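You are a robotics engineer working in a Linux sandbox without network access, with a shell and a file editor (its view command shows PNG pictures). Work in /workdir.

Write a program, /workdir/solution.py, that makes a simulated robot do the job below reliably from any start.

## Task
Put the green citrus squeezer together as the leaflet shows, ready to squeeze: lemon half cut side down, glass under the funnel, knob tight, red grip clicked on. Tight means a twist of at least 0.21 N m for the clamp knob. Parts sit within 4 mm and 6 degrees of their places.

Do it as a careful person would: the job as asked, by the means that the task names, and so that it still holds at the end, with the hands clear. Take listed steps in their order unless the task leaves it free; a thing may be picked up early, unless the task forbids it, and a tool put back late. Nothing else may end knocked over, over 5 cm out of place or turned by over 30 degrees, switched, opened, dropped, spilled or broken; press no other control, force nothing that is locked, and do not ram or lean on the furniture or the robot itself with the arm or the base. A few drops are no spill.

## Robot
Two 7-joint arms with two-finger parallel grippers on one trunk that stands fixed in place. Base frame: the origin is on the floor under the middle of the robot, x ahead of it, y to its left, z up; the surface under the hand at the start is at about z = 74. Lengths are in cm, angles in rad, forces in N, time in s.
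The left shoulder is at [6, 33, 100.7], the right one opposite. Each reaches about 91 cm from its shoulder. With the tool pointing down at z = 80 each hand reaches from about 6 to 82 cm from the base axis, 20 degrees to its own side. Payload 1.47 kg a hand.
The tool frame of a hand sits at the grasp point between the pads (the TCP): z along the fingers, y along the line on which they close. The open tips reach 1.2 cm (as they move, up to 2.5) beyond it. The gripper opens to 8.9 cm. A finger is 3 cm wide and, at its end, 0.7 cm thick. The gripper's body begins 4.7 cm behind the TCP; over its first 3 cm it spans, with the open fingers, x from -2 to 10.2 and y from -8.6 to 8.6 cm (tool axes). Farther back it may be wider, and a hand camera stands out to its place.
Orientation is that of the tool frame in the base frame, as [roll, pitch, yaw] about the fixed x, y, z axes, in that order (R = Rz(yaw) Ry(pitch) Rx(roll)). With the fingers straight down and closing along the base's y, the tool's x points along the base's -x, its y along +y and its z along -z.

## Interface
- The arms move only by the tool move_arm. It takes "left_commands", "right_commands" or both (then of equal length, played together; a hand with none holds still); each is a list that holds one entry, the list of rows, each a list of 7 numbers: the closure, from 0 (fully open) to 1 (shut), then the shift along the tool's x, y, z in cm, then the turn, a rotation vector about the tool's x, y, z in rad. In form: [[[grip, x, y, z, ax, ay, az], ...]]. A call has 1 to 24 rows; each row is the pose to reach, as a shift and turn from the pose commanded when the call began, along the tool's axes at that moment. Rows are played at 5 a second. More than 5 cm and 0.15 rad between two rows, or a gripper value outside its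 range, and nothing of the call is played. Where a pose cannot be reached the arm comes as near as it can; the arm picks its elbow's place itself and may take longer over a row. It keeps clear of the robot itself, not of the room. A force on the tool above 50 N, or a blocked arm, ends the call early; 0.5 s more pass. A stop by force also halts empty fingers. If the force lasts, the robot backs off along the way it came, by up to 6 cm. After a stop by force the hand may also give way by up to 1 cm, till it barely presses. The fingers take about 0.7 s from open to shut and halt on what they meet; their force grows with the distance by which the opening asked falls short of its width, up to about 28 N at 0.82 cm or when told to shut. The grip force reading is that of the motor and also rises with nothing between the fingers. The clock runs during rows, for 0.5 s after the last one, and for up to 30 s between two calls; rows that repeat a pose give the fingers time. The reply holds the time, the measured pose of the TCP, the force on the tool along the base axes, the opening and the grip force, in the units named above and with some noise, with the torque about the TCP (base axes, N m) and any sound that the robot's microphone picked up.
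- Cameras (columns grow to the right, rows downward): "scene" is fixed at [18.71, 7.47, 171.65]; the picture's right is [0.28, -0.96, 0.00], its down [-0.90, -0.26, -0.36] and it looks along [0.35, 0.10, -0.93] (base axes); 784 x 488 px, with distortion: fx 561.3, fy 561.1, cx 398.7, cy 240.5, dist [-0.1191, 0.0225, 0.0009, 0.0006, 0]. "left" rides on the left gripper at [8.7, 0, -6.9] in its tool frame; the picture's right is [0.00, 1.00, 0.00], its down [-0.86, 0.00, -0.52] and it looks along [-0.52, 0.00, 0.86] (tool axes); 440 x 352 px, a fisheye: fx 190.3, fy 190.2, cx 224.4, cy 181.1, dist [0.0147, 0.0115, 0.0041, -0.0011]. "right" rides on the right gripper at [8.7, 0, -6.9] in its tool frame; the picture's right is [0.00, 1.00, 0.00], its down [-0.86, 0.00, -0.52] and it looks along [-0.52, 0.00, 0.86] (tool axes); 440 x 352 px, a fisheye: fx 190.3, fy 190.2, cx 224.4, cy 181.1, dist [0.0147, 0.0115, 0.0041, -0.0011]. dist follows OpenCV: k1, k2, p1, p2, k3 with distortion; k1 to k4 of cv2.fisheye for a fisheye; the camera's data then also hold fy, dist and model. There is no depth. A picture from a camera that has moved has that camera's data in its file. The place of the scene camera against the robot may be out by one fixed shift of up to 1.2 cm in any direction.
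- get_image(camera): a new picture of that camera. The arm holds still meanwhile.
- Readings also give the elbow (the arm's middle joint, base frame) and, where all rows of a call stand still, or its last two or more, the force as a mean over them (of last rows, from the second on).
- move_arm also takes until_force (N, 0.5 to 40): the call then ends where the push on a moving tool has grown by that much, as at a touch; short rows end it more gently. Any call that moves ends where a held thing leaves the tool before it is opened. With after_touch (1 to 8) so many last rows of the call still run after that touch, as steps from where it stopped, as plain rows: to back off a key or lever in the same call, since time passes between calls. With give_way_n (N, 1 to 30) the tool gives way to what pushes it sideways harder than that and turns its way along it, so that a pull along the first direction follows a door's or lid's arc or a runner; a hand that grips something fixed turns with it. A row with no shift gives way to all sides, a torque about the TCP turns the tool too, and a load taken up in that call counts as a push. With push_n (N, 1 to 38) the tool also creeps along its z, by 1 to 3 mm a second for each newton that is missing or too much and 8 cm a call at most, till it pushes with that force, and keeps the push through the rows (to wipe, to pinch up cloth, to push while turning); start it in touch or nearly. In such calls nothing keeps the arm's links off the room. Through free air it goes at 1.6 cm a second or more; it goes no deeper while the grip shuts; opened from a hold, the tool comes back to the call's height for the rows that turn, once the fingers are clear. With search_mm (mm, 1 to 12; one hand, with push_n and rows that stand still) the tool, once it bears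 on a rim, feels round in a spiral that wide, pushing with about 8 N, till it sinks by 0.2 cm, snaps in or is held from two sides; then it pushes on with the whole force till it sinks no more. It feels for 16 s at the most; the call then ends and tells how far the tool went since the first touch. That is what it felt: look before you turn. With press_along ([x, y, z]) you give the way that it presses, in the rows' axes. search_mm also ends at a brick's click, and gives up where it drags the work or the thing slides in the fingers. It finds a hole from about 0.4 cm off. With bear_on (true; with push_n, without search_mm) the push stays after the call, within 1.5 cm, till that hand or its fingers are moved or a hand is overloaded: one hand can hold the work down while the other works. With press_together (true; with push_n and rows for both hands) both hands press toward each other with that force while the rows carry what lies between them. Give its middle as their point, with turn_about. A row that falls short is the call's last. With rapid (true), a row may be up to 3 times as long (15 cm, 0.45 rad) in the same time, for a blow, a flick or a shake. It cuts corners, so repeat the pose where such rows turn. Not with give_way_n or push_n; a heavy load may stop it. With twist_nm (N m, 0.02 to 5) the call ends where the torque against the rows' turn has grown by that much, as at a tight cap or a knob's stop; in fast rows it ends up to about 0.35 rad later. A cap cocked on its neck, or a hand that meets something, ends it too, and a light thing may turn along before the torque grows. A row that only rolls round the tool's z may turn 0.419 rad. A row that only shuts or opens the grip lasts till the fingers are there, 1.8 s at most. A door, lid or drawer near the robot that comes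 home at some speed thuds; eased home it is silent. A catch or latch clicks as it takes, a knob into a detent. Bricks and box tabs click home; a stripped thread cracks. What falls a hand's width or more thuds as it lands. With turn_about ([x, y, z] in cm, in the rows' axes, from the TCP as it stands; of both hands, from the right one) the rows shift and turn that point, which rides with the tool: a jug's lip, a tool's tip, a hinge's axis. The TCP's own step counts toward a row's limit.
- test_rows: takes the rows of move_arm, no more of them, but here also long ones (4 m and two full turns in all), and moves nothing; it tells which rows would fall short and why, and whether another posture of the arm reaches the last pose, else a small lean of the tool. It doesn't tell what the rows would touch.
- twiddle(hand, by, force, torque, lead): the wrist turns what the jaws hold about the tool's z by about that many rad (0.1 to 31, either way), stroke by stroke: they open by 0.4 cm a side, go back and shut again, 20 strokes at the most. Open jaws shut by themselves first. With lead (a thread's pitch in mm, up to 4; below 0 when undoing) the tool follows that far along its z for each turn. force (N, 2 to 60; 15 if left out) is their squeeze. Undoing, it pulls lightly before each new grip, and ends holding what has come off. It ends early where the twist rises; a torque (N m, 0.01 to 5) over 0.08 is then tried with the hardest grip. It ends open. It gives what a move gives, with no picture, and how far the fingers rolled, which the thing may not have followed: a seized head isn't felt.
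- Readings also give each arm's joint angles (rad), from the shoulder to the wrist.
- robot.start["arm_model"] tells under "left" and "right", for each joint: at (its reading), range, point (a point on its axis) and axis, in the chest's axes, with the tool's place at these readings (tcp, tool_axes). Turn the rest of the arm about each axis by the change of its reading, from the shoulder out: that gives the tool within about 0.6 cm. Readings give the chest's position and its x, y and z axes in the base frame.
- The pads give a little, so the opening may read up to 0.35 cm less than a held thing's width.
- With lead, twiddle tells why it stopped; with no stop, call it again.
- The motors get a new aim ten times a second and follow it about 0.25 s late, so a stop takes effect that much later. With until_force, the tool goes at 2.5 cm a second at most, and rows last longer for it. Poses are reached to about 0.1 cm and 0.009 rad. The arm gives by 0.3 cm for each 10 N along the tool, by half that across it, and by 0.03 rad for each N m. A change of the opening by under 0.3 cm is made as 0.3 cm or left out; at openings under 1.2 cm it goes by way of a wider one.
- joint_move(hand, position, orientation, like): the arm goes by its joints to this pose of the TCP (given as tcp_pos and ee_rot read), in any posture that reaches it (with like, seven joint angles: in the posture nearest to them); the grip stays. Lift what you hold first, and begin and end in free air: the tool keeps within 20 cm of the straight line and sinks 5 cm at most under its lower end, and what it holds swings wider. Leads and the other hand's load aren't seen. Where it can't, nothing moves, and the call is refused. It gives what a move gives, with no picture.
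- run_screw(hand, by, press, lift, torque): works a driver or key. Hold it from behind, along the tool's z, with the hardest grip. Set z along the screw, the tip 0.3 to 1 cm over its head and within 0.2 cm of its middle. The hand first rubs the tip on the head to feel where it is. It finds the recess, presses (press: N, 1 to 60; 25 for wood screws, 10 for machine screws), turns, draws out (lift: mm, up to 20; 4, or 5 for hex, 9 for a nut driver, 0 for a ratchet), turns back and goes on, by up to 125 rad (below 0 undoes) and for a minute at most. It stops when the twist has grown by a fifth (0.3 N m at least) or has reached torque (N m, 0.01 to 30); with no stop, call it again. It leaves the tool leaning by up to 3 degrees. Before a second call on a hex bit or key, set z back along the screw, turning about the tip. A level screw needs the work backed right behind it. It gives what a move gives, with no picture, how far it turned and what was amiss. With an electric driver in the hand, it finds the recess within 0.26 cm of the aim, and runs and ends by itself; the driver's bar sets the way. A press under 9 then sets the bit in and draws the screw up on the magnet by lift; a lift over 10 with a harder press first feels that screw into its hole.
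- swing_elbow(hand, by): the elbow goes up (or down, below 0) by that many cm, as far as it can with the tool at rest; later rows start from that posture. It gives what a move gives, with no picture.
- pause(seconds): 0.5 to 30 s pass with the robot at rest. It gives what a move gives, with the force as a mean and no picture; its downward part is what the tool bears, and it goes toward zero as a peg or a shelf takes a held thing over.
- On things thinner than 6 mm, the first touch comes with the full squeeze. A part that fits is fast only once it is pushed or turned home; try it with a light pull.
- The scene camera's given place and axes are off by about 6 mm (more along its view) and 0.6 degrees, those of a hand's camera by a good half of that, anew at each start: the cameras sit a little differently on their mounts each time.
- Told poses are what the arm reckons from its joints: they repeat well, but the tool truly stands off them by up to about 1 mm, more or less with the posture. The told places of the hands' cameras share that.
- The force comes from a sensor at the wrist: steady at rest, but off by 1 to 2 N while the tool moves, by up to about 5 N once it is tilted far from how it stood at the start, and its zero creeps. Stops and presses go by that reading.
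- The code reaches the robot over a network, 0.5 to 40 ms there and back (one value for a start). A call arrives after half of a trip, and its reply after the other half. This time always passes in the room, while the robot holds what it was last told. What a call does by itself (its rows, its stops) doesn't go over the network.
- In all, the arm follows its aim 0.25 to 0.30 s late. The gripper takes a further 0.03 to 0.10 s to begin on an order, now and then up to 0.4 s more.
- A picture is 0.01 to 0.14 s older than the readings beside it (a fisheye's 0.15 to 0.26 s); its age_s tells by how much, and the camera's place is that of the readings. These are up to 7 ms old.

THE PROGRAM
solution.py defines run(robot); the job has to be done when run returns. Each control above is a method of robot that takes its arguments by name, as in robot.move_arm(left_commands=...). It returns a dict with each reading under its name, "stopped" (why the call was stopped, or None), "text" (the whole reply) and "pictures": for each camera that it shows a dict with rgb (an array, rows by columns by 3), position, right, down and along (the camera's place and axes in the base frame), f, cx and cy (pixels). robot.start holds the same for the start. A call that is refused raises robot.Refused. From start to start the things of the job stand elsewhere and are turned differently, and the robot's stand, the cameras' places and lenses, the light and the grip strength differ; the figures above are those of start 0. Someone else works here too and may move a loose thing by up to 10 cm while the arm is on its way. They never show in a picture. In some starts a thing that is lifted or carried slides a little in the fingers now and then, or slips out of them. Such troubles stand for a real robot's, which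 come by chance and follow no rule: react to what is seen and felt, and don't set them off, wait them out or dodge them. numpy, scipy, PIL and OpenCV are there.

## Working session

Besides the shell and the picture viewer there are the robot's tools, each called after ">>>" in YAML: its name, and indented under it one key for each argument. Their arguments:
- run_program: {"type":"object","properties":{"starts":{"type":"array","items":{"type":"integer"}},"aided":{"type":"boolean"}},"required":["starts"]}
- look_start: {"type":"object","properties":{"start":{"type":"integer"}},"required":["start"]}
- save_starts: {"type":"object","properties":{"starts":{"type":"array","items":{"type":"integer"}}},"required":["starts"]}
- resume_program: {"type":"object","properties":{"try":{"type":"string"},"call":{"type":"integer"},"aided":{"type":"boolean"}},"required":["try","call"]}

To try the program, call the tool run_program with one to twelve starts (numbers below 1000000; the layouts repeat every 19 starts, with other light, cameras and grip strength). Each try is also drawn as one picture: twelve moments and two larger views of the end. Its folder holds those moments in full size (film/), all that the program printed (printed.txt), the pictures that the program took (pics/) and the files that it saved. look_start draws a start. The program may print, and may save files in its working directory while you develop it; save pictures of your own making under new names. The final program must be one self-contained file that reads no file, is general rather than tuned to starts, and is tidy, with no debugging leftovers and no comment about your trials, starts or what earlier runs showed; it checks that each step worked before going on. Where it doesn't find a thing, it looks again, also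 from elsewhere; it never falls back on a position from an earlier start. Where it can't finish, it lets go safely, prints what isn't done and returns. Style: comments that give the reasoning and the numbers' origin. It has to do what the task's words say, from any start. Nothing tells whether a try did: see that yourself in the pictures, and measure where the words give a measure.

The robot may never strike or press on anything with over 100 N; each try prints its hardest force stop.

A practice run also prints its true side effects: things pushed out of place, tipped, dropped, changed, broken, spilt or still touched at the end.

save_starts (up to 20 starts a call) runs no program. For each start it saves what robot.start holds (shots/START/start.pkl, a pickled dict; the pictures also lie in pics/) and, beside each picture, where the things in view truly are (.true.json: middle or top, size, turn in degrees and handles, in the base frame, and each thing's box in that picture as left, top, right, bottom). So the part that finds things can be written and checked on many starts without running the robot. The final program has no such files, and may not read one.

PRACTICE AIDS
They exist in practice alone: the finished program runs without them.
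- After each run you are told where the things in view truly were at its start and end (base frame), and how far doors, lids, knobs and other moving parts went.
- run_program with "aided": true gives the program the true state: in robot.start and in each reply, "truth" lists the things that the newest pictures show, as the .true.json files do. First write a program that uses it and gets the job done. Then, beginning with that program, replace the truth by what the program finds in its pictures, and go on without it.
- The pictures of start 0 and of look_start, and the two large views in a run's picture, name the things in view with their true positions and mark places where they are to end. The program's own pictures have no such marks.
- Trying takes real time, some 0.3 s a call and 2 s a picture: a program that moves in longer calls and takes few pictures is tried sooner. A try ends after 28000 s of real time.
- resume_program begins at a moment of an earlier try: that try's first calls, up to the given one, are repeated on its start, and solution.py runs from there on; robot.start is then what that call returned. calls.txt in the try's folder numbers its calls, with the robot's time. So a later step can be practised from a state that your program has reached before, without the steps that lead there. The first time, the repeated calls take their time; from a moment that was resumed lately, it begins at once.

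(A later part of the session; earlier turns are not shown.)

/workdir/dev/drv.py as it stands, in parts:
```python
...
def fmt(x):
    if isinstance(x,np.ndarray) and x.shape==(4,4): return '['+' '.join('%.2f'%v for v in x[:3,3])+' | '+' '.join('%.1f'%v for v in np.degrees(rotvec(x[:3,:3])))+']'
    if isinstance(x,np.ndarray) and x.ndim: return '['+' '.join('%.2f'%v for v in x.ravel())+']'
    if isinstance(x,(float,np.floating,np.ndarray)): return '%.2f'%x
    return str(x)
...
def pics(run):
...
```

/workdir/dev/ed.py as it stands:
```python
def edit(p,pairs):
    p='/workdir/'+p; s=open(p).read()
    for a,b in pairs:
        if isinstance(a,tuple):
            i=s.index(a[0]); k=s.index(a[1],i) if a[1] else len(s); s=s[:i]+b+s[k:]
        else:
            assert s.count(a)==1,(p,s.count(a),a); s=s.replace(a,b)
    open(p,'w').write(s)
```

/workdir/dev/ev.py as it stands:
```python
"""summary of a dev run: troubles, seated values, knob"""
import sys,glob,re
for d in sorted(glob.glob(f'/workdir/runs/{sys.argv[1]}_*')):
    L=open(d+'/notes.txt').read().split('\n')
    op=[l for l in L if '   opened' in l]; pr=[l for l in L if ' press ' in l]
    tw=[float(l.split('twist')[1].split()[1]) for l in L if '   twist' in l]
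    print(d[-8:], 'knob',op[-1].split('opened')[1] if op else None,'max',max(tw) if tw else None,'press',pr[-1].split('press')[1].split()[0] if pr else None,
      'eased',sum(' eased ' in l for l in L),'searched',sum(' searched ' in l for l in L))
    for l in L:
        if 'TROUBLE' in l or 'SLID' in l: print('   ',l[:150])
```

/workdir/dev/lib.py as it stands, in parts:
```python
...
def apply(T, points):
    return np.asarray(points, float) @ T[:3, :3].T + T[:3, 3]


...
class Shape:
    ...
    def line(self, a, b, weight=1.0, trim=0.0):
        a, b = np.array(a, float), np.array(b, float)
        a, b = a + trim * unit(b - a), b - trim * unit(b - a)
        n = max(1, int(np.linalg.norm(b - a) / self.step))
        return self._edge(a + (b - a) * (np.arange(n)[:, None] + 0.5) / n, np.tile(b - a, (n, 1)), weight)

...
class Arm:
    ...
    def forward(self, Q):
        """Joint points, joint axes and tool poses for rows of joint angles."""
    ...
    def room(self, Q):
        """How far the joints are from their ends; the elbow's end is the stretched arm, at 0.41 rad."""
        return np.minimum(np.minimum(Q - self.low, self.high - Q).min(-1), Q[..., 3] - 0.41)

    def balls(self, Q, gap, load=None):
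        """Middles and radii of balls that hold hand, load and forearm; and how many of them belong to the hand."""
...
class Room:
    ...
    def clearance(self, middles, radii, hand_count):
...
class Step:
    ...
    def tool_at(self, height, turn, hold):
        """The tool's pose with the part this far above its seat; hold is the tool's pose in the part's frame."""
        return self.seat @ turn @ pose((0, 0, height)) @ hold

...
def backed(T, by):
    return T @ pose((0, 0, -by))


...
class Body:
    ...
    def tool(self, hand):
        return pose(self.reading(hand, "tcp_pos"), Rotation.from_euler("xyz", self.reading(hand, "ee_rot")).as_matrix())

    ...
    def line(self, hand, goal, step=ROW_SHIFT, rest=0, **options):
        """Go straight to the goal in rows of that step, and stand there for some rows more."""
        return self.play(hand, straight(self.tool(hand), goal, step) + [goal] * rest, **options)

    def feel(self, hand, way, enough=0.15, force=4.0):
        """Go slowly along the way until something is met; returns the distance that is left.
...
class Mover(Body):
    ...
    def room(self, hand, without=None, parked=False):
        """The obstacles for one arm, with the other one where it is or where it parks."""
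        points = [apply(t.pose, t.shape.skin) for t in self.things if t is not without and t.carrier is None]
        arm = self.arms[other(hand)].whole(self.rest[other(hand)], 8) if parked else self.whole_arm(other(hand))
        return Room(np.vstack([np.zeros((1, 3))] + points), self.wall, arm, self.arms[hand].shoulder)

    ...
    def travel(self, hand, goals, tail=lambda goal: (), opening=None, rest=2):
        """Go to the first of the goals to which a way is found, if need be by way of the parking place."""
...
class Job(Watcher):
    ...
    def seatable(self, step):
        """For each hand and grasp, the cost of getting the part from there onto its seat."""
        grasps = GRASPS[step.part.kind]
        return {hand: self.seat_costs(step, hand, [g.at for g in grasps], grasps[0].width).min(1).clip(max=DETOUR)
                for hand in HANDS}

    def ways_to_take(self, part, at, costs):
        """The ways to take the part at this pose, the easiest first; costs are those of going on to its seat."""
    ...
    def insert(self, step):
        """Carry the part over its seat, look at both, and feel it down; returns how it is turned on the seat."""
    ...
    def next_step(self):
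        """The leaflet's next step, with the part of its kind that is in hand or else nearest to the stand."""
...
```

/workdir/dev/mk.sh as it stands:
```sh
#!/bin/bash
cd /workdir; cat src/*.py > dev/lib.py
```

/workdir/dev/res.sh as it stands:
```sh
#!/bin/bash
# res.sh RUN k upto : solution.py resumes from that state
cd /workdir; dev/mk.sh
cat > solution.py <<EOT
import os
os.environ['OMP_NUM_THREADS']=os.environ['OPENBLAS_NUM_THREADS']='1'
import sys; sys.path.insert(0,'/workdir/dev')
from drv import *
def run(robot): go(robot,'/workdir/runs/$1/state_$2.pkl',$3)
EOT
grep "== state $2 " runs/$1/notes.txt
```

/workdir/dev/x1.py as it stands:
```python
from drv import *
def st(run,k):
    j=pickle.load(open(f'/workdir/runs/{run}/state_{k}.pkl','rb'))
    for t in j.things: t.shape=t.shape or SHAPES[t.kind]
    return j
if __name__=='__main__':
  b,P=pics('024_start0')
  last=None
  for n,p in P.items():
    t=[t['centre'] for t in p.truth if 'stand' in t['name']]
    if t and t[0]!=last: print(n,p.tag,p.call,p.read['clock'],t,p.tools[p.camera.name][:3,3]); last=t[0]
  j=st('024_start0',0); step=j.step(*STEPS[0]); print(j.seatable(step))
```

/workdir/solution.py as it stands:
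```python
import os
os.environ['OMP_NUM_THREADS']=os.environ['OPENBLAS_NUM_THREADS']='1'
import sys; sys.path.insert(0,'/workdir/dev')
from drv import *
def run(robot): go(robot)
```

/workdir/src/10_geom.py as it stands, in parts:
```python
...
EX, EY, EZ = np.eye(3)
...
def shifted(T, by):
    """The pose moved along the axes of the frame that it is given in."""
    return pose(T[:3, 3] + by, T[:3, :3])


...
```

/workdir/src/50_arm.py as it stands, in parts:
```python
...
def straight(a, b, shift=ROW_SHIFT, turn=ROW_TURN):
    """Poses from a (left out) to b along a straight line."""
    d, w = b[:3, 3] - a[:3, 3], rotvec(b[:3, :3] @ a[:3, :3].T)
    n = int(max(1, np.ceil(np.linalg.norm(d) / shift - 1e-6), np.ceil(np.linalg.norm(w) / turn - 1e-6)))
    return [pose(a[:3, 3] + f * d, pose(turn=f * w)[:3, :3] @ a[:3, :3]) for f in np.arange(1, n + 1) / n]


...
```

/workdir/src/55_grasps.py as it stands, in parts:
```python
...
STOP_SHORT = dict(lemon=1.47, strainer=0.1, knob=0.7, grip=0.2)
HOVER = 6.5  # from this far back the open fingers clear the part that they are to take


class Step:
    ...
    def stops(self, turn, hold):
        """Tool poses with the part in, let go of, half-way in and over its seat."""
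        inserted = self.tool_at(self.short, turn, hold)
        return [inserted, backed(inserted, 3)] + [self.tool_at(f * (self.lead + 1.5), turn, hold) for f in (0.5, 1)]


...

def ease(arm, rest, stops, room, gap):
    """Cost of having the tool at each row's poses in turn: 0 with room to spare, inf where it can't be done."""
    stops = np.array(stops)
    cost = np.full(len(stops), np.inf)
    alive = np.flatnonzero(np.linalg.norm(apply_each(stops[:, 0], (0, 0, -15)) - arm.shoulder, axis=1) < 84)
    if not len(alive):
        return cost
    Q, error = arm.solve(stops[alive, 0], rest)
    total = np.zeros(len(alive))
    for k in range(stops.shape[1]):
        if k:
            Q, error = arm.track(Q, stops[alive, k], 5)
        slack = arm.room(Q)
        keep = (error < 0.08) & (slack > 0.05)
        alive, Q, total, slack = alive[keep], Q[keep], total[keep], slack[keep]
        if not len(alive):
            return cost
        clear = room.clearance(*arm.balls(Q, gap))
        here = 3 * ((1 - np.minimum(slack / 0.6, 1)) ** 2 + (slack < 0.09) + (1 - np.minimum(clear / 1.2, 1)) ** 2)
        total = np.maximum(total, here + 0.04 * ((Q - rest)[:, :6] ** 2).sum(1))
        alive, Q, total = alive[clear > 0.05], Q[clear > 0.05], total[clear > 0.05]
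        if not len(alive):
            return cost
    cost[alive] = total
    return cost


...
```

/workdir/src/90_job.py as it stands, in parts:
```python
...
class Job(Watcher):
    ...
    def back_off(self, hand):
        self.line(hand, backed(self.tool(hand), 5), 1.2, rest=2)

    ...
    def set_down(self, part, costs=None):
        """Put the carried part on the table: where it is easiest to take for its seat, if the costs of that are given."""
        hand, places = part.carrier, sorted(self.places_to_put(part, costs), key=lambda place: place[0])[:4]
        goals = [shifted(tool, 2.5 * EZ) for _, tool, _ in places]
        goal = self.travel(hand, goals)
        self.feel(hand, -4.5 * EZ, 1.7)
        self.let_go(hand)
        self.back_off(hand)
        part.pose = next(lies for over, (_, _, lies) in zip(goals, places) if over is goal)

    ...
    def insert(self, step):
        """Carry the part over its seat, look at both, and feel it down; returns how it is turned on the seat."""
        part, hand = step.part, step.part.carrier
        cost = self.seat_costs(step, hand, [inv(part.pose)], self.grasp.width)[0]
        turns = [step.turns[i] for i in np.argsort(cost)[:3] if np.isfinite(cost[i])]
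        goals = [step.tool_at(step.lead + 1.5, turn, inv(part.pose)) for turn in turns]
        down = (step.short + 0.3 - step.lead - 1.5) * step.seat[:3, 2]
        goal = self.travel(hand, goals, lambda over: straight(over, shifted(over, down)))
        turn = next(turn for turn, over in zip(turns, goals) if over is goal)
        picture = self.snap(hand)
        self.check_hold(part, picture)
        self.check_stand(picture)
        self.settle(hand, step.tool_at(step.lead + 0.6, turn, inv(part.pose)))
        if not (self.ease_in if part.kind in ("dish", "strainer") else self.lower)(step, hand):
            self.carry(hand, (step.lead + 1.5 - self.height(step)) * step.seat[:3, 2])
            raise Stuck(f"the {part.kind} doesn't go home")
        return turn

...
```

```bash
cd /workdir; python3 dev/ev.py 057; grep -c REFUSED runs/057*/notes.txt | grep -v ':0'
```

```text
start112 knob  38.08 0.35 max 0.35 press 19.88 eased 12 searched 2
     161 p40     361 SLID
start113 knob  38.54 0.48 max 0.45 press 13.14 eased 12 searched 3
     160 p41     373 TROUBLE the funnel not where expected None ['thud']
     326 p78     710 SLID
     372 p86     757 TROUBLE the knob doesn't get tight None []
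     631 p132   1245 TROUBLE the rod doesn't go home None []
start114 knob  37.91 0.35 max 0.35 press 15.91 eased 11 searched 1
start115 knob  37.92 0.34 max 0.37 press of eased 11 searched 0
     499 p106   1055 TROUBLE the grip lies the other way round None []
start116 knob  38.37 0.34 max 0.35 press 25.85 eased 12 searched 2
      18 p5       40 TROUBLE the stand not where expected
     500 p114   1044 SLID
start117 knob  37.58 0.39 max 0.39 press 14.23 eased 14 searched 3
      17 p5       38 TROUBLE the stand not where expected
```

```bash
cd /workdir; awk '$1>=315 && $1<=385' runs/057_start113/notes.txt | cut -c1-190 | grep -v ">>" | head -70; echo ...; awk '$1>=605 && $1<=665' runs/057_start113/notes.txt | cut -c1-200 | head -60
```

```text
 315 p74     693 reach knob left 6 10 [63.80 -10.37 82.67] tilt 36.10 cost 6.08
 316 p75     693 hover knob 0.93 [-0.12 -0.06 0.01 | -0.0 0.0 1.1]
 316 p75     693        true-mine [0.05 -0.05 0.01] yaw 104.0 tilt 0
 316 p75     693   near rod 0.64 121.42
 316 p75     693   near stand 0.80 224.24
 320 p75     701 closed knob 3.16 27.80
 324 p77     704 hold 46.88 48.40 [0.05 0.00 0.00 | 0.0 -1.1 -0.0] [0.00 0.00 -0.01]
 324 p77     704        true-mine [0.09 -0.03 0.02] yaw 104.0 tilt 0
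 326 p78     710 hold 15.40 30.63 [0.13 0.00 -0.11 | 0.0 -4.0 -0.0] [-0.05 0.00 -0.15]
 326 p78     710 SLID
 326 p78     710        true-mine [0.07 0.01 -0.16] yaw 44.0 tilt 1
 326 p78     710 stand 0.80 0.89 86.15 [-0.00 -0.13 0.00]
 330 p78     714 lowered 1.65 [0.20 0.70 -0.30]
 331 p78     717 searched [0.15 -0.05 0.98 | -0.2 0.4 -29.9] 
 331 p78     717 lowered 0.98 [0.60 0.20 0.20]
 336 p80     723 knob 1.57 0.80 [0.13 -0.08 -0.09 0.10] 0.94 [0.30 0.80 0.40] true-mine [-0.00 -0.06 -0.22] yaw 43.0 tilt 0
 340 p80     728    opened 10 -0.00
 341 p81     728 knob 0.00 0.81 [-0.05 0.05 -0.02 0.01] 0.92 [0.30 0.70 0.40] true-mine [0.04 -0.11 -0.20] yaw 43.0 tilt 0
 345 p81     733    opened 20 0.01
 346 p82     733 knob 0.00 0.83 [0.03 -0.00 -0.04 0.04] 0.88 [0.30 0.80 0.40] true-mine [0.02 -0.01 -0.16] yaw 45.0 tilt 0
 350 p82     738    opened 30 -0.01
 351 p83     738 knob 0.00 0.79 [0.02 0.01 -0.03 0.04] 0.85 [0.70 0.60 0.40] true-mine [0.00 -0.02 -0.13] yaw 45.0 tilt 0
 355 p83     743    opened 40 0.01
 356 p84     743 knob 0.00 0.78 [-0.00 0.01 -0.01 0.04] 0.84 [0.50 0.70 0.30] true-mine [0.00 -0.02 -0.12] yaw 46.0 tilt 0
 360 p84     747    opened 50 -0.03
 361 p85     747 knob 0.00 0.81 [-0.01 -0.01 -0.01 0.04] 0.83 [0.20 0.60 0.30] true-mine [0.01 -0.02 -0.11] yaw 46.0 tilt 0
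 365 p85     751    opened 60 -0.01
 366 p86     751 knob 0.00 0.81 [-0.01 0.00 -0.00 0.05] 0.83 [0.40 0.70 0.30] true-mine [0.03 -0.02 -0.11] yaw 46.0 tilt 0
 370 p86     755    opened 70 -0.00
 372 p86     757 TROUBLE the knob doesn't get tight None []
...
 608 p128   1179 reach rod right 3 9 [79.26 -23.19 82.60] tilt 29.97 cost 2.91
 609 p129   1179 hover rod 0.86 [-0.01 0.16 0.25 | 1.4 -0.0 0.0]
 609 p129   1179        true-mine [0.15 0.12 0.02] yaw 85.0 tilt 92
 613 p129   1188 closed rod 1.00 27.80
 617 p131   1190 hold 43.09 45.72 [-0.05 -0.00 0.08 | 0.0 0.6 0.0] [-0.02 -0.01 0.06]
 617 p131   1190        true-mine [0.25 0.24 0.07] yaw 138.0 tilt 93
 620 p132   1200 hold 50.13 56.03 [0.16 -0.00 0.11 | 0.1 -2.2 -0.1] [0.02 -0.01 0.15]
 620 p132   1200        true-mine [-0.21 0.02 -0.30] yaw 3.0 tilt 21
 620 p132   1200 stand 0.69 0.75 35.98 [-0.03 -0.12 0.00]
 623 p132   1203      >> move_arm {'stopped': "stopped in row 5 (right hand): the force on the tool changed by as much as was asked; the commanded pose now lies on the row's line, as far along as the 
 624 p132   1204      >> move_arm {'stopped': "stopped in row 3 (right hand): the force on the tool changed by as much as was asked; the commanded pose now lies on the row's line, as far along as the 
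 624 p132   1204 lowered 2.41 [0.50 -0.10 0.70]
 625 p132   1221      >> move_arm {'the right tool went since the first touch': [-0.11, 0.05, -0.21]}
 625 p132   1221 searched [-0.00 -0.12 2.18 | -1.2 -0.5 -165.0] 
 626 p132   1223      >> move_arm {'stopped': "stopped in row 4 (right hand): the force on the tool changed by as much as was asked; the commanded pose now lies on the row's line, as far along as the 
 627 p132   1224      >> move_arm {'stopped': "stopped in row 4 (right hand): the force on the tool changed by as much as was asked; the commanded pose now lies on the row's line, as far along as the 
 627 p132   1224 lowered 2.18 [0.70 -0.30 0.90]
 628 p132   1241      >> move_arm {'the right tool went since the first touch': [-0.12, -0.06, -0.22]}
 628 p132   1241 searched [0.03 -0.14 1.95 | -1.1 -0.2 -162.4] 
 629 p132   1242      >> move_arm {'stopped': "stopped in row 4 (right hand): the force on the tool changed by as much as was asked; the commanded pose now lies on the row's line, as far along as the 
 630 p132   1244      >> move_arm {'stopped': "stopped in row 4 (right hand): the force on the tool changed by as much as was asked; the commanded pose now lies on the row's line, as far along as the 
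 630 p132   1244 lowered 1.95 [1.00 -0.50 1.40]
 631 p132   1245 TROUBLE the rod doesn't go home None []
 635 p132   1264      >> move_arm {'stopped': "stopped in row 15 (right hand): the force on the tool changed by as much as was asked; the commanded pose now lies on the row's line, as far along as the
 645 p135   1286 restand 3 0.65 [0.04 0.07 0.01]
 653 p137   1314 host head 2 0.48 [0.03 -0.02 0.07 | -0.3 0.2 0.6]
 654 p137   1319 reach rod right 23 10 [51.11 -12.48 83.11] tilt 0.42 cost 0.29
 655 p138   1319 hover rod 0.80 [-0.01 -0.27 0.22 | -1.4 0.0 -0.0]
 655 p138   1319        true-mine [0.00 -0.05 0.02] yaw -59.0 tilt 92
 655 p138   1319   near grip 0.80 69.58
 659 p138   1328 closed rod 1.00 27.60
 663 p140   1330 hold 48.20 51.31 [-0.01 0.00 -0.07 | 0.0 0.5 0.0] [0.00 0.00 -0.05]
 663 p140   1330        true-mine [-0.02 -0.04 0.06] yaw -72.0 tilt 92
```

```bash
cd /workdir && awk '$1>=495' runs/057_start115/notes.txt | cut -c1-260; sed -n '/def lower/,/def ease_in/p' src/90_job.py
```

```text
 495 p104   1045      >> move_arm {'hardest press of base, trunk or arm so far': '32 N', 'stops so far': 1}
 496 p105   1045 host rod 2 0.61 [-0.02 -0.01 -0.15 | 1.8 -1.1 6.5]
 497 p105   1052      >> move_arm {'hardest press of base, trunk or arm so far': '32 N', 'stops so far': 1}
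 498 p105   1055      >> move_arm {'hardest press of base, trunk or arm so far': '32 N', 'stops so far': 1}
 498 p105   1055 reach grip right 8 9 [51.69 -26.67 83.36] tilt 0.31 cost 0.26
 499 p106   1055 hover grip 0.78 [0.02 0.08 0.18 | -0.5 -0.0 0.0]
 499 p106   1055        true-mine [0.19 -0.03 0.02] yaw -85.0 tilt 90
 499 p106   1055 TROUBLE the grip lies the other way round None []
 500 p106   1059      >> move_arm {'hardest press of base, trunk or arm so far': '32 N', 'stops so far': 1}
 502 p107   1065      >> move_arm {'hardest press of base, trunk or arm so far': '32 N', 'stops so far': 1}
 503 p107   1070      >> move_arm {'hardest press of base, trunk or arm so far': '32 N', 'stops so far': 1}
 504 p107   1071      >> move_arm {'hardest press of base, trunk or arm so far': '32 N', 'stops so far': 1}
 505 p108   1071 host rod 2 0.59 [-0.03 -0.01 -0.02 | -0.1 -0.1 0.4]
 506 p108   1077      >> move_arm {'hardest press of base, trunk or arm so far': '32 N', 'stops so far': 1}
 507 p108   1081      >> move_arm {'hardest press of base, trunk or arm so far': '32 N', 'stops so far': 1}
 507 p108   1081 reach grip right 23 10 [52.40 -27.06 83.30] tilt 0.30 cost 0.26
 508 p109   1081 hover grip 0.80 [0.07 -0.05 0.01 | 0.0 -0.0 -0.0]
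 508 p109   1081        true-mine [0.20 0.02 0.08] yaw -85.0 tilt 90
 509 p109   1082      >> move_arm {'hardest press of base, trunk or arm so far': '32 N', 'stops so far': 1}
 510 p109   1087      >> move_arm {'hardest press of base, trunk or arm so far': '32 N', 'stops so far': 1}
 511 p109   1088      >> move_arm {'hardest press of base, trunk or arm so far': '32 N', 'stops so far': 1}
 512 p109   1089      >> move_arm {'hardest press of base, trunk or arm so far': '32 N', 'stops so far': 1}
 512 p109   1089 closed grip 2.36 27.80
 513 p109   1090      >> move_arm {'hardest press of base, trunk or arm so far': '32 N', 'stops so far': 1}
 515 p110   1092      >> move_arm {'hardest press of base, trunk or arm so far': '32 N', 'stops so far': 1}
 516 p111   1092 hold 71.39 74.54 [0.03 -0.00 -0.04 | 0.0 0.1 -0.0] [0.03 -0.00 -0.04]
 516 p111   1092        true-mine [0.21 -0.09 0.06] yaw 64.0 tilt 90
 517 p111   1097      >> move_arm {'hardest press of base, trunk or arm so far': '32 N', 'stops so far': 1}
 518 p111   1100      >> move_arm {'hardest press of base, trunk or arm so far': '32 N', 'stops so far': 1}
 519 p112   1100 hold 67.27 83.84 [0.05 -0.00 0.02 | 0.0 -1.1 -0.0] [0.03 -0.00 0.01]
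 519 p112   1100        true-mine [0.10 -0.15 0.18] yaw -92.0 tilt 21
 519 p112   1100 stand 0.00 0.00 0.00 [0.00 0.00 0.00]
 520 p112   1101      >> move_arm {'hardest press of base, trunk or arm so far': '32 N', 'stops so far': 1}
 521 p112   1102      >> move_arm {'hardest press of base, trunk or arm so far': '32 N', 'stops so far': 1}
 522 p112   1106      >> move_arm {'hardest press of base, trunk or arm so far': '32 N', 'stops so far': 1}
 522 p112   1106 lowered -0.10 [0.20 -1.50 2.70]
 523 p112   1106      >> move_arm {'hardest press of base, trunk or arm so far': '32 N', 'stops so far': 1}
 524 p112   1108      >> move_arm {'hardest press of base, trunk or arm so far': '32 N', 'stops so far': 1}
 525 p113   1108 seated 1 0.86 [0.03 0.16 -0.08] 0.00
 525 p113   1108        true-mine [0.14 0.03 0.09] yaw -93.0 tilt 22 | stand true-mine [0.13 -0.04 -0.36] yaw -97.0 tilt 0
 526 p113   1114      >> move_arm {'hardest press of base, trunk or arm so far': '32 N', 'stops so far': 1}
 527 p113   1119      >> move_arm {'hardest press of base, trunk or arm so far': '32 N', 'stops so far': 1}
 528 p113   1123      >> move_arm {'hardest press of base, trunk or arm so far': '32 N', 'stops so far': 1}
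 529 p113   1126      >> move_arm {'stopped': "stopped in row 11 (right hand): the force on the tool changed by as much as was asked; the commanded pose now lies on the row's line, as far along as the tool got", 'hardest press of base, trunk or arm so far': '3
 530 p113   1127      >> move_arm {'stopped': "stopped in row 3 (right hand): the force on the tool changed by as much as was asked; the commanded pose now lies on the row's line, as far along as the tool got", 'hardest press of base, trunk or arm so far': '32
 530 p113   1127 press 1.18 [-0.02 1.38 8.57 | 94.1 94.2 -49.0] []
 531 p113   1128      >> move_arm {'hardest press of base, trunk or arm so far': '32 N', 'stops so far': 1}
 531 p113   1128 press 2.86 [0.03 1.43 8.56 | 94.1 94.0 -49.1] []
 532 p113   1129      >> move_arm {'hardest press of base, trunk or arm so far': '32 N', 'stops so far': 1}
 532 p113   1129 press 4.44 [-0.01 1.52 8.55 | 93.9 93.8 -49.1] []
 533 p113   1130      >> move_arm {'hardest press of base, trunk or arm so far': '32 N', 'stops so far': 1}
 533 p113   1130 press 6.32 [-0.01 1.49 8.54 | 93.8 93.8 -49.1] []
 534 p113   1130      >> move_arm {'hardest press of base, trunk or arm so far': '32 N', 'stops so far': 1}
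 534 p113   1130 press 7.69 [-0.03 1.60 8.51 | 93.8 93.6 -49.1] []
 535 p113   1131      >> move_arm {'hardest press of base, trunk or arm so far': '32 N', 'stops so far': 1}
 535 p113   1131 press 9.93 [-0.11 1.62 8.49 | 93.6 93.4 -49.2] []
 536 p113   1132      >> move_arm {'hardest press of base, trunk or arm so far': '32 N', 'stops so far': 1}
 536 p113   1132 press 11.50 [-0.11 1.62 8.48 | 93.4 93.3 -49.1] []
 537 p113   1133      >> move_arm {'hardest press of base, trunk or arm so far': '32 N', 'stops so far': 1}
 537 p113   1133 press 13.46 [-0.10 1.67 8.47 | 93.3 93.1 -49.2] []
 538 p113   1134      >> move_arm {'hardest press of base, trunk or arm so far': '32 N', 'stops so far': 1}
 538 p113   1134 press 15.51 [-0.09 1.67 8.45 | 93.3 93.0 -49.2] []
 539 p113   1135      >> move_arm {'hardest press of base, trunk or arm so far': '32 N', 'stops so far': 1}
 539 p113   1135 press 18.08 [-0.11 1.79 8.44 | 93.1 92.7 -49.3] []
 540 p113   1136      >> move_arm {'heard': 'snap', 'hardest press of base, trunk or arm so far': '32 N', 'stops so far': 1}
 540 p113   1136 press 18.50 [-0.13 1.78 8.35 | 93.0 92.7 -49.3] ['snap']
 541 p113   1137      >> move_arm {'hardest press of base, trunk or arm so far': '32 N', 'stops so far': 1}
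 541 p113   1137 == state 12 call 541 cpu 56
 542 p113   1143      >> move_arm {'hardest press of base, trunk or arm so far': '32 N', 'stops so far': 1}
 543 p113   1148      >> move_arm {'hardest press of base, trunk or arm so far': '32 N', 'stops so far': 1}
    def lower(self, step, hand):
        """Feel the part down to its seat; where it bears on a rim or binds before that, feel round and push."""
        axis, past = step.seat[:3, 2], 0.0 if step.part.kind == "lemon" else 0.45
        for attempt in range(6):
            before = self.height(step)
            if attempt:
                self.jolted = True
                along = -self.tool(hand)[:3, :3].T @ axis
                self.play(hand, [self.tool(hand)], push_n=6, search_mm=4, press_along=along.tolist())
                self.note("searched", inv(step.seat) @ self.tool(hand) @ step.part.pose, self.reply["text"][:0])
            if self.height(step) > step.short + 0.3:
                self.feel(hand, (step.short - past - self.height(step)) * axis, past + 0.3)
            self.note("lowered", self.height(step), self.reading(hand, "contact_force"))
            if self.height(step) < step.short + 0.35 or (attempt > 1 and self.height(step) > before - 0.5):
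                break
        return self.height(step) < step.short + 0.35

    def torque(self, hand, about):
        """The torque on the tool about a point, in N m."""
        lever = (self.tool(hand)[:3, 3] - about) / 100
        return self.reading(hand, "moment") + np.cross(lever, self.reading(hand, "contact_force"))

    def ease_in(self, step, hand):
```

```bash
cd /workdir && for f in runs/*/notes.txt; do l=$(grep -m1 -n "hardest press\|stops so far" $f | cut -c1-330); [ -n "$l" ] && echo "$f: $l"; done; n=$(grep -m1 -n "hardest press" runs/057_start115/notes.txt | cut -d: -f1); sed -n "$((n-14)),$((n+6))p" runs/057_start115/notes.txt | cut -c1-330
```

```text
runs/026_start39/notes.txt: 16:  78 p22     254      >> move_arm {'stopped': 'stopped in row 4 (left hand): the force on the tool passed its limit at 50 N (the readings are from after the stop); the commanded pose is now the measured one', 'stops so far': '1, the hardest at 50 N', 'stopped in row 4 (left hand)': 'the force 
runs/028_start51/notes.txt: 308: 588 p79    1044      >> move_arm {'stopped': 'stopped in row 9 (left hand): the force on the tool passed its limit at 59 N (the readings are from after the stop); the commanded pose is now the measured one', 'stops so far': '1, the hardest at 59 N', 'stopped in row 9 (left hand)': 'the force 
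runs/037_start81/notes.txt: 16:  66 p20     187      >> move_arm {'stopped': 'stopped in row 6 (left hand): the force on the tool passed its limit at 50 N (the readings are from after the stop); the commanded pose is now the measured one', 'stops so far': '1, the hardest at 50 N', 'stopped in row 6 (left hand)': 'the force 
runs/041_start81/notes.txt: 1: 215 p56     493      >> move_arm {'stops so far': '1, the hardest at 50 N'}
runs/043_start81/notes.txt: 1: 215 p56     493      >> move_arm {'stops so far': '1, the hardest at 50 N'}
runs/044_start81/notes.txt: 1: 215 p56     492      >> move_arm {'stops so far': '1, the hardest at 50 N'}
runs/045_start100/notes.txt: 22:  87 p25     230      >> move_arm {'stopped': 'stopped in row 1 (right hand): the force on the tool passed its limit at 50 N (the readings are from after the stop); the commanded pose is now the measured one', 'stops so far': '1, the hardest at 50 N', 'stopped in row 1 (right hand)': 'the forc
runs/046_start100/notes.txt: 1:  61 p21     230      >> move_arm {'stopped': 'stopped in row 1 (right hand): the force on the tool passed its limit at 50 N (the readings are from after the stop); the commanded pose is now the measured one', 'stops so far': '1, the hardest at 50 N', 'stopped in row 1 (right hand)': 'the forc
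runs/055_start100/notes.txt: 1: 199 p51     486      >> move_arm {'stops so far': '1, the hardest at 50 N'}
runs/057_start115/notes.txt: 235: 477 p100    990      >> move_arm {'stopped': 'stopped in row 6 (right hand): the arm was blocked (hand on something outside); the commanded pose is now the measured one', 'hardest press of base, trunk or arm so far': '32 N', 'stops so far': 1, 'stopped in row 6 (right hand)': 'the arm was blo
 437 p91     889    opened 37.92 0.34
 439 p91     892 == state 10 call 439 cpu 48
 448 p94     916 restand 3 0.66 [-0.04 0.05 -0.00]
 456 p96     944 host head 2 0.57 [-0.10 0.04 0.01 | 0.5 0.4 -0.3]
 460 p96     961 reach rod right 17 12 [80.36 -19.44 82.31] tilt 35.87 cost 3.63
 461 p97     961 hover rod 0.75 [0.01 -0.44 -0.31 | -2.9 -0.0 -0.1]
 461 p97     961        true-mine [0.29 -0.24 0.02] yaw 113.0 tilt 92
 465 p97     969 closed rod 1.00 27.90
 469 p99     972 hold 35.81 43.66 [-0.18 -0.00 0.18 | 0.1 2.2 -0.1] [-0.11 -0.00 0.25]
 469 p99     972        true-mine [0.27 -0.26 0.06] yaw 80.0 tilt 92
 472 p100    982 hold 40.28 43.21 [-0.06 -0.01 -0.04 | 0.1 1.1 0.0] [-0.03 -0.01 -0.01]
 472 p100    982        true-mine [0.10 -0.10 0.35] yaw 100.0 tilt 18
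 472 p100    982 stand 0.00 0.00 0.00 [0.00 0.00 0.00]
 475 p100    988 lowered -0.41 [-0.40 -1.80 -1.20]
 477 p100    990      >> move_arm {'stopped': 'stopped in row 6 (right hand): the arm was blocked (hand on something outside); the commanded pose is now the measured one', 'hardest press of base, trunk or arm so far': '32 N', 'stops so far': 1, 'stopped in row 6 (right hand)': 'the arm was blo
 478 p101    990 seated 1 0.55 [0.19 0.09 -0.24] 0.00
 479 p101    996      >> move_arm {'hardest press of base, trunk or arm so far': '32 N', 'stops so far': 1}
 480 p101   1002      >> move_arm {'hardest press of base, trunk or arm so far': '32 N', 'stops so far': 1}
 481 p101   1004      >> move_arm {'hardest press of base, trunk or arm so far': '32 N', 'stops so far': 1}
 482 p101   1006      >> joint_move {'hardest press of base, trunk or arm so far': '32 N', 'stops so far': 1}
 483 p101   1010      >> move_arm {'hardest press of base, trunk or arm so far': '32 N', 'stops so far': 1}
```

```bash
cd /workdir && grep "^ 477" runs/057_start115/notes.txt | cut -c1-900; sed -n 1,135p src/50_arm.py; cat > /tmp/a.py <<'E'
import sys; sys.path.insert(0,'/workdir/dev')
from drv import *
b,P=pics('057_start115')
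ims=[P[n].data['rgb'] for n in (100,101)]
cv2.imwrite('/workdir/v/q.png',cv2.resize(np.hstack(ims)[...,::-1],None,fx=1.5,fy=1.5))
for n in (100,101):
    p=P[n]; print(fmt(p.tools['right']),p.tools['right'][:3,:3].round(2).tolist(),p.read['right_joint angles'],p.read['right_elbow'],p.read['right_finger_gap'],p.read['right_contact_force'])
print([(t.kind,fmt(t.pose)) for t in P[101].things if t.kind in('leaflet','stand','rod')], [t for t in P[101].truth if 'leaflet' in t['name']])
E
python3 /tmp/a.py
```

```text
 477 p100    990      >> move_arm {'stopped': 'stopped in row 6 (right hand): the arm was blocked (hand on something outside); the commanded pose is now the measured one', 'hardest press of base, trunk or arm so far': '32 N', 'stops so far': 1, 'stopped in row 6 (right hand)': 'the arm was blo

# ---------------------------------------------------------------- the arms

TURN_COST = 20.0  # cm of shift that count as much as 1 rad of turn
ROW_SHIFT, ROW_TURN = 3.0, 0.13  # a row in free air; the limits are 5 cm and 0.15 rad


class Arm:
    """Kinematics from the told arm model. Its least-change tracking matches the robot's own choice of elbow."""

    def __init__(self, start, hand):
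        model, chest, axes = start["arm_model"][hand], np.array(start["chest position"]), np.array(start["chest axes"])
        self.home = np.array(model["at"])
        self.low, self.high = np.array(model["range"]).T
        self.points, self.axes = np.array(model["point"]) @ axes + chest, unit(np.array(model["axis"]) @ axes)
        self.tool = pose(np.array(model["tcp"]) @ axes + chest,
                         Rotation.from_matrix((np.array(model["tool_axes"]) @ axes).T).as_matrix())
        self.cross = np.array([np.cross(np.eye(3), a) for a in self.axes])
        self.cross2 = self.cross @ self.cross
        self.shoulder = self.points[0]

    def forward(self, Q):
        """Joint points, joint axes and tool poses for rows of joint angles."""
        d = (Q - self.home)[..., None, None]
        turns = np.eye(3) + np.sin(d) * self.cross + (1 - np.cos(d)) * self.cross2
        R, t = np.tile(np.eye(3), (len(Q), 1, 1)), np.zeros((len(Q), 3))
        points, axes, T = np.empty((len(Q), 7, 3)), np.empty((len(Q), 7, 3)), np.zeros((len(Q), 4, 4))
        for j in range(7):
            points[:, j], axes[:, j] = R @ self.points[j] + t, R @ self.axes[j]
            R = R @ turns[:, j]
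            t = points[:, j] - R @ self.points[j]
        T[:, :3, :3], T[:, :3, 3], T[:, 3, 3] = R @ self.tool[:3, :3], R @ self.tool[:3, 3] + t, 1
        return points, axes, T

    def track(self, Q, goals, rounds, free_roll=False):
        """Joint angles for the goal poses, reached from Q by the least change; and the error that is left."""
        low, high = self.low.copy(), self.high.copy()
        if free_roll:
            low[6], high[6] = -20, 20
        for k in range(rounds + 1):
            points, axes, T = self.forward(Q)
            turn = rotvec(goals[:, :3, :3] @ T[:, :3, :3].transpose(0, 2, 1))
            error = np.c_[goals[:, :3, 3] - T[:, :3, 3], TURN_COST * turn]
            if k == rounds:
                return Q, np.linalg.norm(error, axis=1)
            J = np.concatenate([np.cross(axes, T[:, None, :3, 3] - points), TURN_COST * axes], 2)
            willing = J * np.clip(np.minimum(Q - low, high - Q) / 0.3, 0.02, 1)[..., None]
            step = (willing @ np.linalg.solve(J.transpose(0, 2, 1) @ willing + np.eye(6), error[..., None]))[..., 0]
            step *= np.minimum(1, 0.3 / (np.abs(step).max(1, keepdims=True) + 1e-9))
            Q = np.clip(Q + step, low + 0.02, high - 0.02)

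    def solve(self, goals, rest):
        """The postures in which the arm arrives at the goals from its rest posture, wrist roll within its range."""
        Q, start = np.tile(rest, (len(goals), 1)), self.forward(rest[None])[2][0]
        lean = np.array([swing(start[:3, 2], g[:3, 2]) for g in goals])
        for f in np.linspace(0, 1, 9)[1:]:
            between = np.tile(np.eye(4), (len(goals), 1, 1))
            between[:, :3, :3] = Rotation.from_rotvec(f * lean).as_matrix() @ start[:3, :3]
            between[:, :3, 3] = start[:3, 3] + f * (goals[:, :3, 3] - start[:3, 3])
            Q, _ = self.track(Q, between, 2, True)
        _, axes, T = self.forward(Q)
        Q[:, 6] += (rotvec(goals[:, :3, :3] @ T[:, :3, :3].transpose(0, 2, 1)) * axes[:, 6]).sum(1)
        Q, error = self.track(Q, goals, 6, True)
        Q[:, 6] = wrap(Q[:, 6])
        return Q, error

    def room(self, Q):
        """How far the joints are from their ends; the elbow's end is the stretched arm, at 0.41 rad."""
        return np.minimum(np.minimum(Q - self.low, self.high - Q).min(-1), Q[..., 3] - 0.41)

    def balls(self, Q, gap, load=None):
        """Middles and radii of balls that hold hand, load and forearm; and how many of them belong to the hand."""
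        points, _, T = self.forward(Q)
        local = hand_balls(round(gap, 1))
        if load is not None:
            local = np.vstack([local, np.c_[apply(load.pose, load.shape.beads), np.full(len(load.shape.beads), 0.2)]])
        f = np.linspace(0, 1, 7)[:, None]
        middles = [T[:, None, :3, 3] + local[:, :3] @ T[:, :3, :3].transpose(0, 2, 1),
                   points[:, None, 4] * (1 - f) + points[:, None, 3] * f]
        return np.concatenate(middles, 1), np.r_[local[:, 3], 7.0, 6.5, 6.0, 6.0, 6.5, 7.0, 7.5], len(local)

    def whole(self, q, gap):
        """Rows of x, y, z and radius for the entire arm, down to its foot."""
        middles, radii, _ = self.balls(q[None], gap)
        elbow = self.forward(q[None])[0][0, 3]
        trunk = np.vstack([np.linspace(elbow, self.shoulder, 6)[1:], self.shoulder - EZ * np.array([[8], [16], [24]])])
        return np.vstack([np.c_[middles[0], radii], np.c_[trunk, np.full(len(trunk), 8.0)]])


def bent_back(Q):
    """Whether the wrist is bent the wrong way, where its range is only half as wide."""
    return Q[..., 5] < 0


class Room:
    """What an arm must keep clear of: skin points, the table, the wall behind it, and the robot itself."""

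    def __init__(self, points, wall, other_arm, shoulder):
        self.tree, self.wall, self.shoulder = cKDTree(points), wall, shoulder
        self.other = other_arm[other_arm[:, 3] > 2]

    def clearance(self, middles, radii, hand_count):
        gaps = np.empty(middles.shape[:2])
        for group in (radii < 1, (radii >= 1) & (radii < 3), radii >= 3):
            far = radii[group].max() + 3
            distance = self.tree.query(middles[:, group], distance_upper_bound=far)[0]
            gaps[:, group] = np.minimum(distance, far)
        gaps = np.minimum(gaps, self.wall - middles[..., 0]) - radii
        # The table's height is well known, so fingertips and load may come close to it.
        above = middles[..., 2] - TABLE - radii
        gaps = np.minimum(gaps, np.where(radii < 1, np.maximum(above, 12 * above), above))
        large = radii > 2
        robot = np.linalg.norm(middles[:, large, None] - self.other[:, :3], axis=3) - self.other[:, 3]
        # The robot keeps some 3 cm from itself; the arm's own foot and shoulder are 9 cm thick.
        own = middles[:, :hand_count + 1] - self.shoulder
        own[..., 2] = np.maximum(own[..., 2] - 4, 0)
        own = np.linalg.norm(own, axis=2) - radii[:hand_count + 1] - 9
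        return np.min([gaps.min(1), (robot.min(2) - radii[large]).min(1) - 3, own.min(1) - 1], 0).clip(max=3)


def straight(a, b, shift=ROW_SHIFT, turn=ROW_TURN):
    """Poses from a (left out) to b along a straight line."""
    d, w = b[:3, 3] - a[:3, 3], rotvec(b[:3, :3] @ a[:3, :3].T)
    n = int(max(1, np.ceil(np.linalg.norm(d) / shift - 1e-6), np.ceil(np.linalg.norm(w) / turn - 1e-6)))
    return [pose(a[:3, 3] + f * d, pose(turn=f * w)[:3, :3] @ a[:3, :3]) for f in np.arange(1, n + 1) / n]


def turnings(a, b):
    """Ways to turn from a to b, as (angle, function of 0..1): about the upright or the tool's axis, either way round."""
    Ra, Rb, ways = a[:3, :3], b[:3, :3], []
    lean = swing(Ra[:, 2], Rb[:, 2])
    roll = yaw_of((pose(turn=lean)[:3, :3] @ Ra).T @ Rb)
    tip = swing(EZ, Ra @ Rb.T @ EZ) * -1
    spin = yaw_of(Rb @ (pose(turn=tip)[:3, :3] @ Ra).T)
    for extra in (0, 2 * np.pi):
[61.92 -1.50 104.90 | -47.2 -24.9 -69.0] [[0.33, 0.94, 0.12], [-0.64, 0.13, 0.76], [0.69, -0.33, 0.64]] [-0.094, 1.513, 0.831, 0.974, -1.573, -1.412, 1.031] [35.69, -31.9, 98.81] 1.0 [-1.0, -2.1, -1.3]
[60.00 -3.72 100.04 | -46.1 -25.1 -69.1] [[0.32, 0.94, 0.11], [-0.65, 0.14, 0.75], [0.69, -0.31, 0.66]] [-0.133, 1.571, 0.785, 1.044, -1.597, -1.504, 0.946] [35.49, -33.19, 97.01] 2.2 [-0.7, -1.3, -0.1]
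[('stand', '[63.26 3.90 74.14 | -0.0 -0.0 172.1]'), ('leaflet', '[86.05 9.91 74.12 | 0.0 0.0 1.3]'), ('rod', '[58.37 1.57 95.68 | 18.2 12.6 95.8]')] [{'name': 'citrus squeezer leaflet', 'centre': [94.8, 10.1, 87.3], 'size': [42.0, 19.3, 26.5], 'yaw': -88.0, 'tilt': 0, 'foot_top_z': [74.0, 100.5]}]
```

View /workdir/v/q.png

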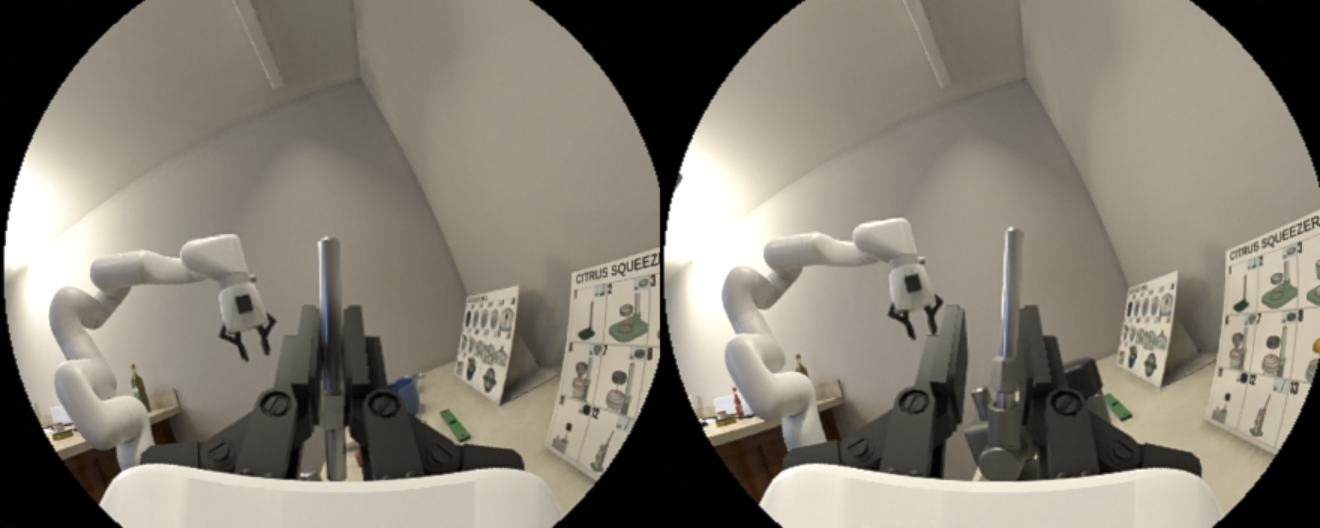

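```bash
cd /workdir && cat > /tmp/a.py <<'E'
import sys; sys.path.insert(0,'/workdir/dev')
from x1 import *
b,P=pics('057_start115'); p=P[101]
j=st('057_start115',10); j.reply=p.read
arm=j.arms['right']; q=np.array(p.read['right_joint angles'])
pts,ax,T=arm.forward(q[None]); print(pts[0].round(1)); print(ax[0].round(2)); print(arm.low,arm.high)
m,r,n=arm.balls(q[None],2.2); low=m[0][:,2]-r-TABLE
for i in np.argsort(low)[:6]: print(i,n,m[0][i].round(1),r[i],low[i].round(2))
print(j.room('right').clearance(m,r,n))
print('in tool frame',apply(inv(T[0]),pts[0]).round(1))
print([ (t['name'],t['centre']) for t in P[99].truth+P[106].truth if 'grip' in t['name']])
E
python3 /tmp/a.py; ls runs/057_start115/film; grep -n "990\|98[0-9]\.[0-9] s" runs/057_start115/calls.txt | head
```

```text
[[  6.  -33.  100.7]
 [  6.  -33.  100.7]
 [ 35.1 -36.9 100.7]
 [ 35.6 -33.2  97. ]
 [ 61.7 -18.3  78.8]
 [ 61.7 -18.3  78.8]
 [ 58.4 -14.8  90.1]]
[[ 0.    0.    1.  ]
 [ 0.13  0.99  0.  ]
 [ 0.99 -0.13 -0.  ]
 [ 0.09  0.7   0.71]
 [ 0.58  0.54 -0.61]
 [-0.81  0.45 -0.37]
 [ 0.11  0.75  0.65]]
[-3.054 -2.025 -3.054 -0.052 -3.054 -1.658 -3.054] [3.054 2.059 3.054 3.159 3.054 3.107 3.054]
64 64 [ 61.7 -18.3  78.8] 7.0 -2.21
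65 64 [ 57.3 -20.8  81.8] 6.5 1.32
54 64 [ 57.2 -23.1  82.9] 4.3 4.62
66 64 [ 53.  -23.3  84.9] 6.0 4.86
67 64 [ 48.6 -25.8  87.9] 6.0 7.89
53 64 [ 57.7 -19.3  86.2] 4.3 7.89
[-2.207]
in tool frame [[  2.1 -55.  -27.4]
 [  2.1 -55.  -27.4]
 [ 14.1 -28.2 -27.1]
 [  9.3 -26.1 -26.8]
 [ -4.4   6.2 -24.7]
 [ -4.4   6.2 -24.7]
 [ -0.    0.  -15. ]]
[('lever grip', [52.1, -26.9, 75.2]), ('lever grip', [52.1, -26.9, 75.2])]
00_0s.png
01_44s.png
02_73s.png
03_144s.png
04_219s.png
05_273s.png
06_375s.png
07_466s.png
08_656s.png
09_902s.png
10_1002s.png
11_1148s.png
471:471 982.4 s move_arm
472:472 982.4 s get_image
473:473 983.2 s move_arm
474:474 983.9 s move_arm
475:475 987.6 s move_arm
476:476 988.6 s move_arm
477:477 990.1 s move_arm
478:478 990.1 s get_image
```

```bash
cd /workdir && cat > dev/b1.py <<'E'
from x1 import *
import glob,os,lib
def stops(n):
    def f(self,turn,hold):
        ins=self.tool_at(self.short,turn,hold); return [ins,backed(ins,n)]+[self.tool_at(g*(self.lead+1.5),turn,hold) for g in (0.5,1)]
    return f
for d in sorted(sum((glob.glob(f'/workdir/runs/{p}_*') for p in sys.argv[1:]),[])):
    out=[]
    for k in (10,11):
        j=st(os.path.basename(d),k); step=j.next_step(); r=[]
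        for n in (3,5):
            lib.Step.stops=stops(n); c=j.seatable(step); w=j.ways_to_take(step.part,step.part.pose,c)
            r.append((sum(int((v<DETOUR).sum()) for v in c.values()),round(float(w[0].cost),1)))
        out.append(r)
    print(d[-8:],out,flush=True)
E
cd dev; export OMP_NUM_THREADS=1 OPENBLAS_NUM_THREADS=1; (python3 b1.py 056 > /tmp/o1 &  python3 b1.py 057 > /tmp/o2; wait); cat /tmp/o1 /tmp/o2
```

```text
start106 [[(58, 0.3), (57, 0.3)], [(58, 0.3), (58, 0.3)]]
start107 [[(58, 0.2), (57, 0.2)], [(58, 0.3), (58, 0.3)]]
start108 [[(54, 0.3), (53, 0.3)], [(56, 0.4), (55, 0.4)]]
start109 [[(58, 0.3), (57, 0.3)], [(56, 0.3), (56, 0.3)]]
start110 [[(57, 0.4), (57, 0.4)], [(57, 0.4), (57, 0.4)]]
start111 [[(58, 0.3), (58, 0.3)], [(58, 0.3), (58, 0.3)]]
start112 [[(58, 0.3), (57, 0.3)], [(58, 0.2), (58, 0.2)]]
start113 [[(58, 2.9), (57, 2.9)], [(57, 0.3), (57, 0.3)]]
start114 [[(58, 0.3), (57, 0.3)], [(58, 0.3), (58, 0.3)]]
start115 [[(57, 3.6), (57, 3.6)], [(58, 0.3), (58, 0.3)]]
start116 [[(50, 0.3), (50, 0.3)], [(54, 0.3), (52, 0.3)]]
start117 [[(57, 1.4), (57, 1.4)], [(58, 0.3), (58, 0.3)]]
```

```bash
cd /workdir && python3 - <<'E'
import sys; sys.path.insert(0,'dev')
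from ed import edit
edit('src/55_grasps.py',[('''HOVER = 6.5  # from this far back the open fingers clear the part that they are to take
''','''HOVER = 6.5  # from this far back the open fingers clear the part that they are to take
RETREAT = 5.0  # and from this far back one that they have let go of
'''),
('''        return [inserted, backed(inserted, 3)] + [self.tool_at(f * (self.lead + 1.5), turn, hold) for f in (0.5, 1)]
''','''        return [inserted, backed(inserted, RETREAT)] + [self.tool_at(f * (self.lead + 1.5), turn, hold) for f in (0.5, 1)]
'''),
('''def ease(arm, rest''','''def in_and_out(over, way):
    """The path on which a tool takes a part from over its place along that way, and then retreats."""
    there = shifted(over, way)
    return straight(over, there) + straight(there, backed(there, RETREAT))


def ease(arm, rest''')])
edit('src/90_job.py',[('''self.line(hand, backed(self.tool(hand), 5), 1.2, rest=2)''','''self.line(hand, backed(self.tool(hand), RETREAT), 1.2, rest=2)'''),
('''lambda over: straight(over, shifted(over, down)))''','''lambda over: in_and_out(over, down))'''),
('''        goal = self.travel(hand, goals)
        self.feel(hand, -4.5 * EZ, 1.7)''','''        goal = self.travel(hand, goals, lambda over: in_and_out(over, -2.5 * EZ))
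        self.feel(hand, -4.5 * EZ, 1.7)''')])
E
sed -n 135,165p src/50_arm.py; cat src/10_geom.py | sed -n 1,45p
```

```text
    for extra in (0, 2 * np.pi):
        r, s = roll - np.copysign(extra, roll), spin - np.copysign(extra, spin)
        ways.append((np.linalg.norm(tip) + abs(s), lambda f, s=s: (yawed(f * s) @ pose(turn=f * tip))[:3, :3] @ Ra))
        if min(-Ra[2, 2], -Rb[2, 2]) < 0.99:
            ways.append((np.linalg.norm(lean) + abs(r) + 0.5,
                         lambda f, r=r: pose(turn=f * lean)[:3, :3] @ Ra @ yawed(f * r)[:3, :3]))
    return ways


def route(a, b, vias, turning):
    """Poses from a to b through the points vias; the tool turns between the first and the last of them."""
    angle, turned = turning
    line = np.array(vias, float)
    far = np.r_[0, np.cumsum(np.linalg.norm(np.diff(line, axis=0), axis=1) + 1e-6)]
    n = int(max(1, np.ceil(far[-1] / ROW_SHIFT), np.ceil(angle / ROW_TURN)))
    middle = [pose([np.interp(f * far[-1], far, line[:, k]) for k in range(3)], turned(f)) for f in np.arange(n + 1) / n]
    first = straight(a, middle[0]) if np.linalg.norm(line[0] - a[:3, 3]) > 0.01 else []
    last = straight(middle[-1], b) if np.linalg.norm(line[-1] - b[:3, 3]) > 0.01 else []
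    return first + middle[1:] + last


def via_choices(a, b):
    """Batches of waypoints: the direct line, then over things, then round them nearer the robot, then anywhere."""
    p, q = a[:3, 3], b[:3, 3]

    def at(point, z):
        return np.r_[point[:2], max(point[2], TABLE + z)]

    yield [[p, q], [p + 3 * EZ, q + 3 * EZ], [p - 6 * a[:3, 2], q - 6 * b[:3, 2]]]
    heights = (12, 19, 27, 33, 40)
    yield [v for z in heights for v in ([at(p, z), at(q, z)], [at(p, z), q], [p, at(q, z)])]
"""Put the citrus squeezer together in the leaflet's order.

The hand cameras survey the table, and models of the parts are fitted to their pictures. Each part is then
measured again from just above, taken in a way that also lets the hand reach its seat, felt down onto that seat
and looked at there. The knob is turned until the wrist reads it tight, and the red grip is pressed until it is
heard to snap. A part that has been moved or has slipped is searched for, and its step is tried again.
"""
from collections import defaultdict, namedtuple
from functools import cached_property, lru_cache
from itertools import product

import cv2
import numpy as np
from numpy.linalg import inv
from scipy import ndimage
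from scipy.optimize import linear_sum_assignment
from scipy.spatial import cKDTree
from scipy.spatial.transform import Rotation

TABLE = 74.0  # height of the work top, from the task's description
HANDS = ("left", "right")
EX, EY, EZ = np.eye(3)


def other(hand):
    return HANDS[hand == "left"]


def side(hand):
    return 1 if hand == "left" else -1


# ---------------------------------------------------------------- geometry
# A pose is a 4 x 4 matrix; lengths are in cm and angles in rad throughout.

def unit(v):
    v = np.asarray(v, float)
    return v / (np.linalg.norm(v, axis=-1, keepdims=True) + 1e-12)


def pose(at=(0, 0, 0), turn=(0, 0, 0)):
    """Pose from a place and a rotation vector or matrix."""
    T = np.eye(4)
    turn = np.array(turn, float)
    T[:3, :3] = turn if turn.ndim == 2 else cv2.Rodrigues(turn)[0]
```

```bash
cd /workdir && dev/res.sh 057_start115 10 12
```

```text
 439 p91     892 == state 10 call 439 cpu 48
```

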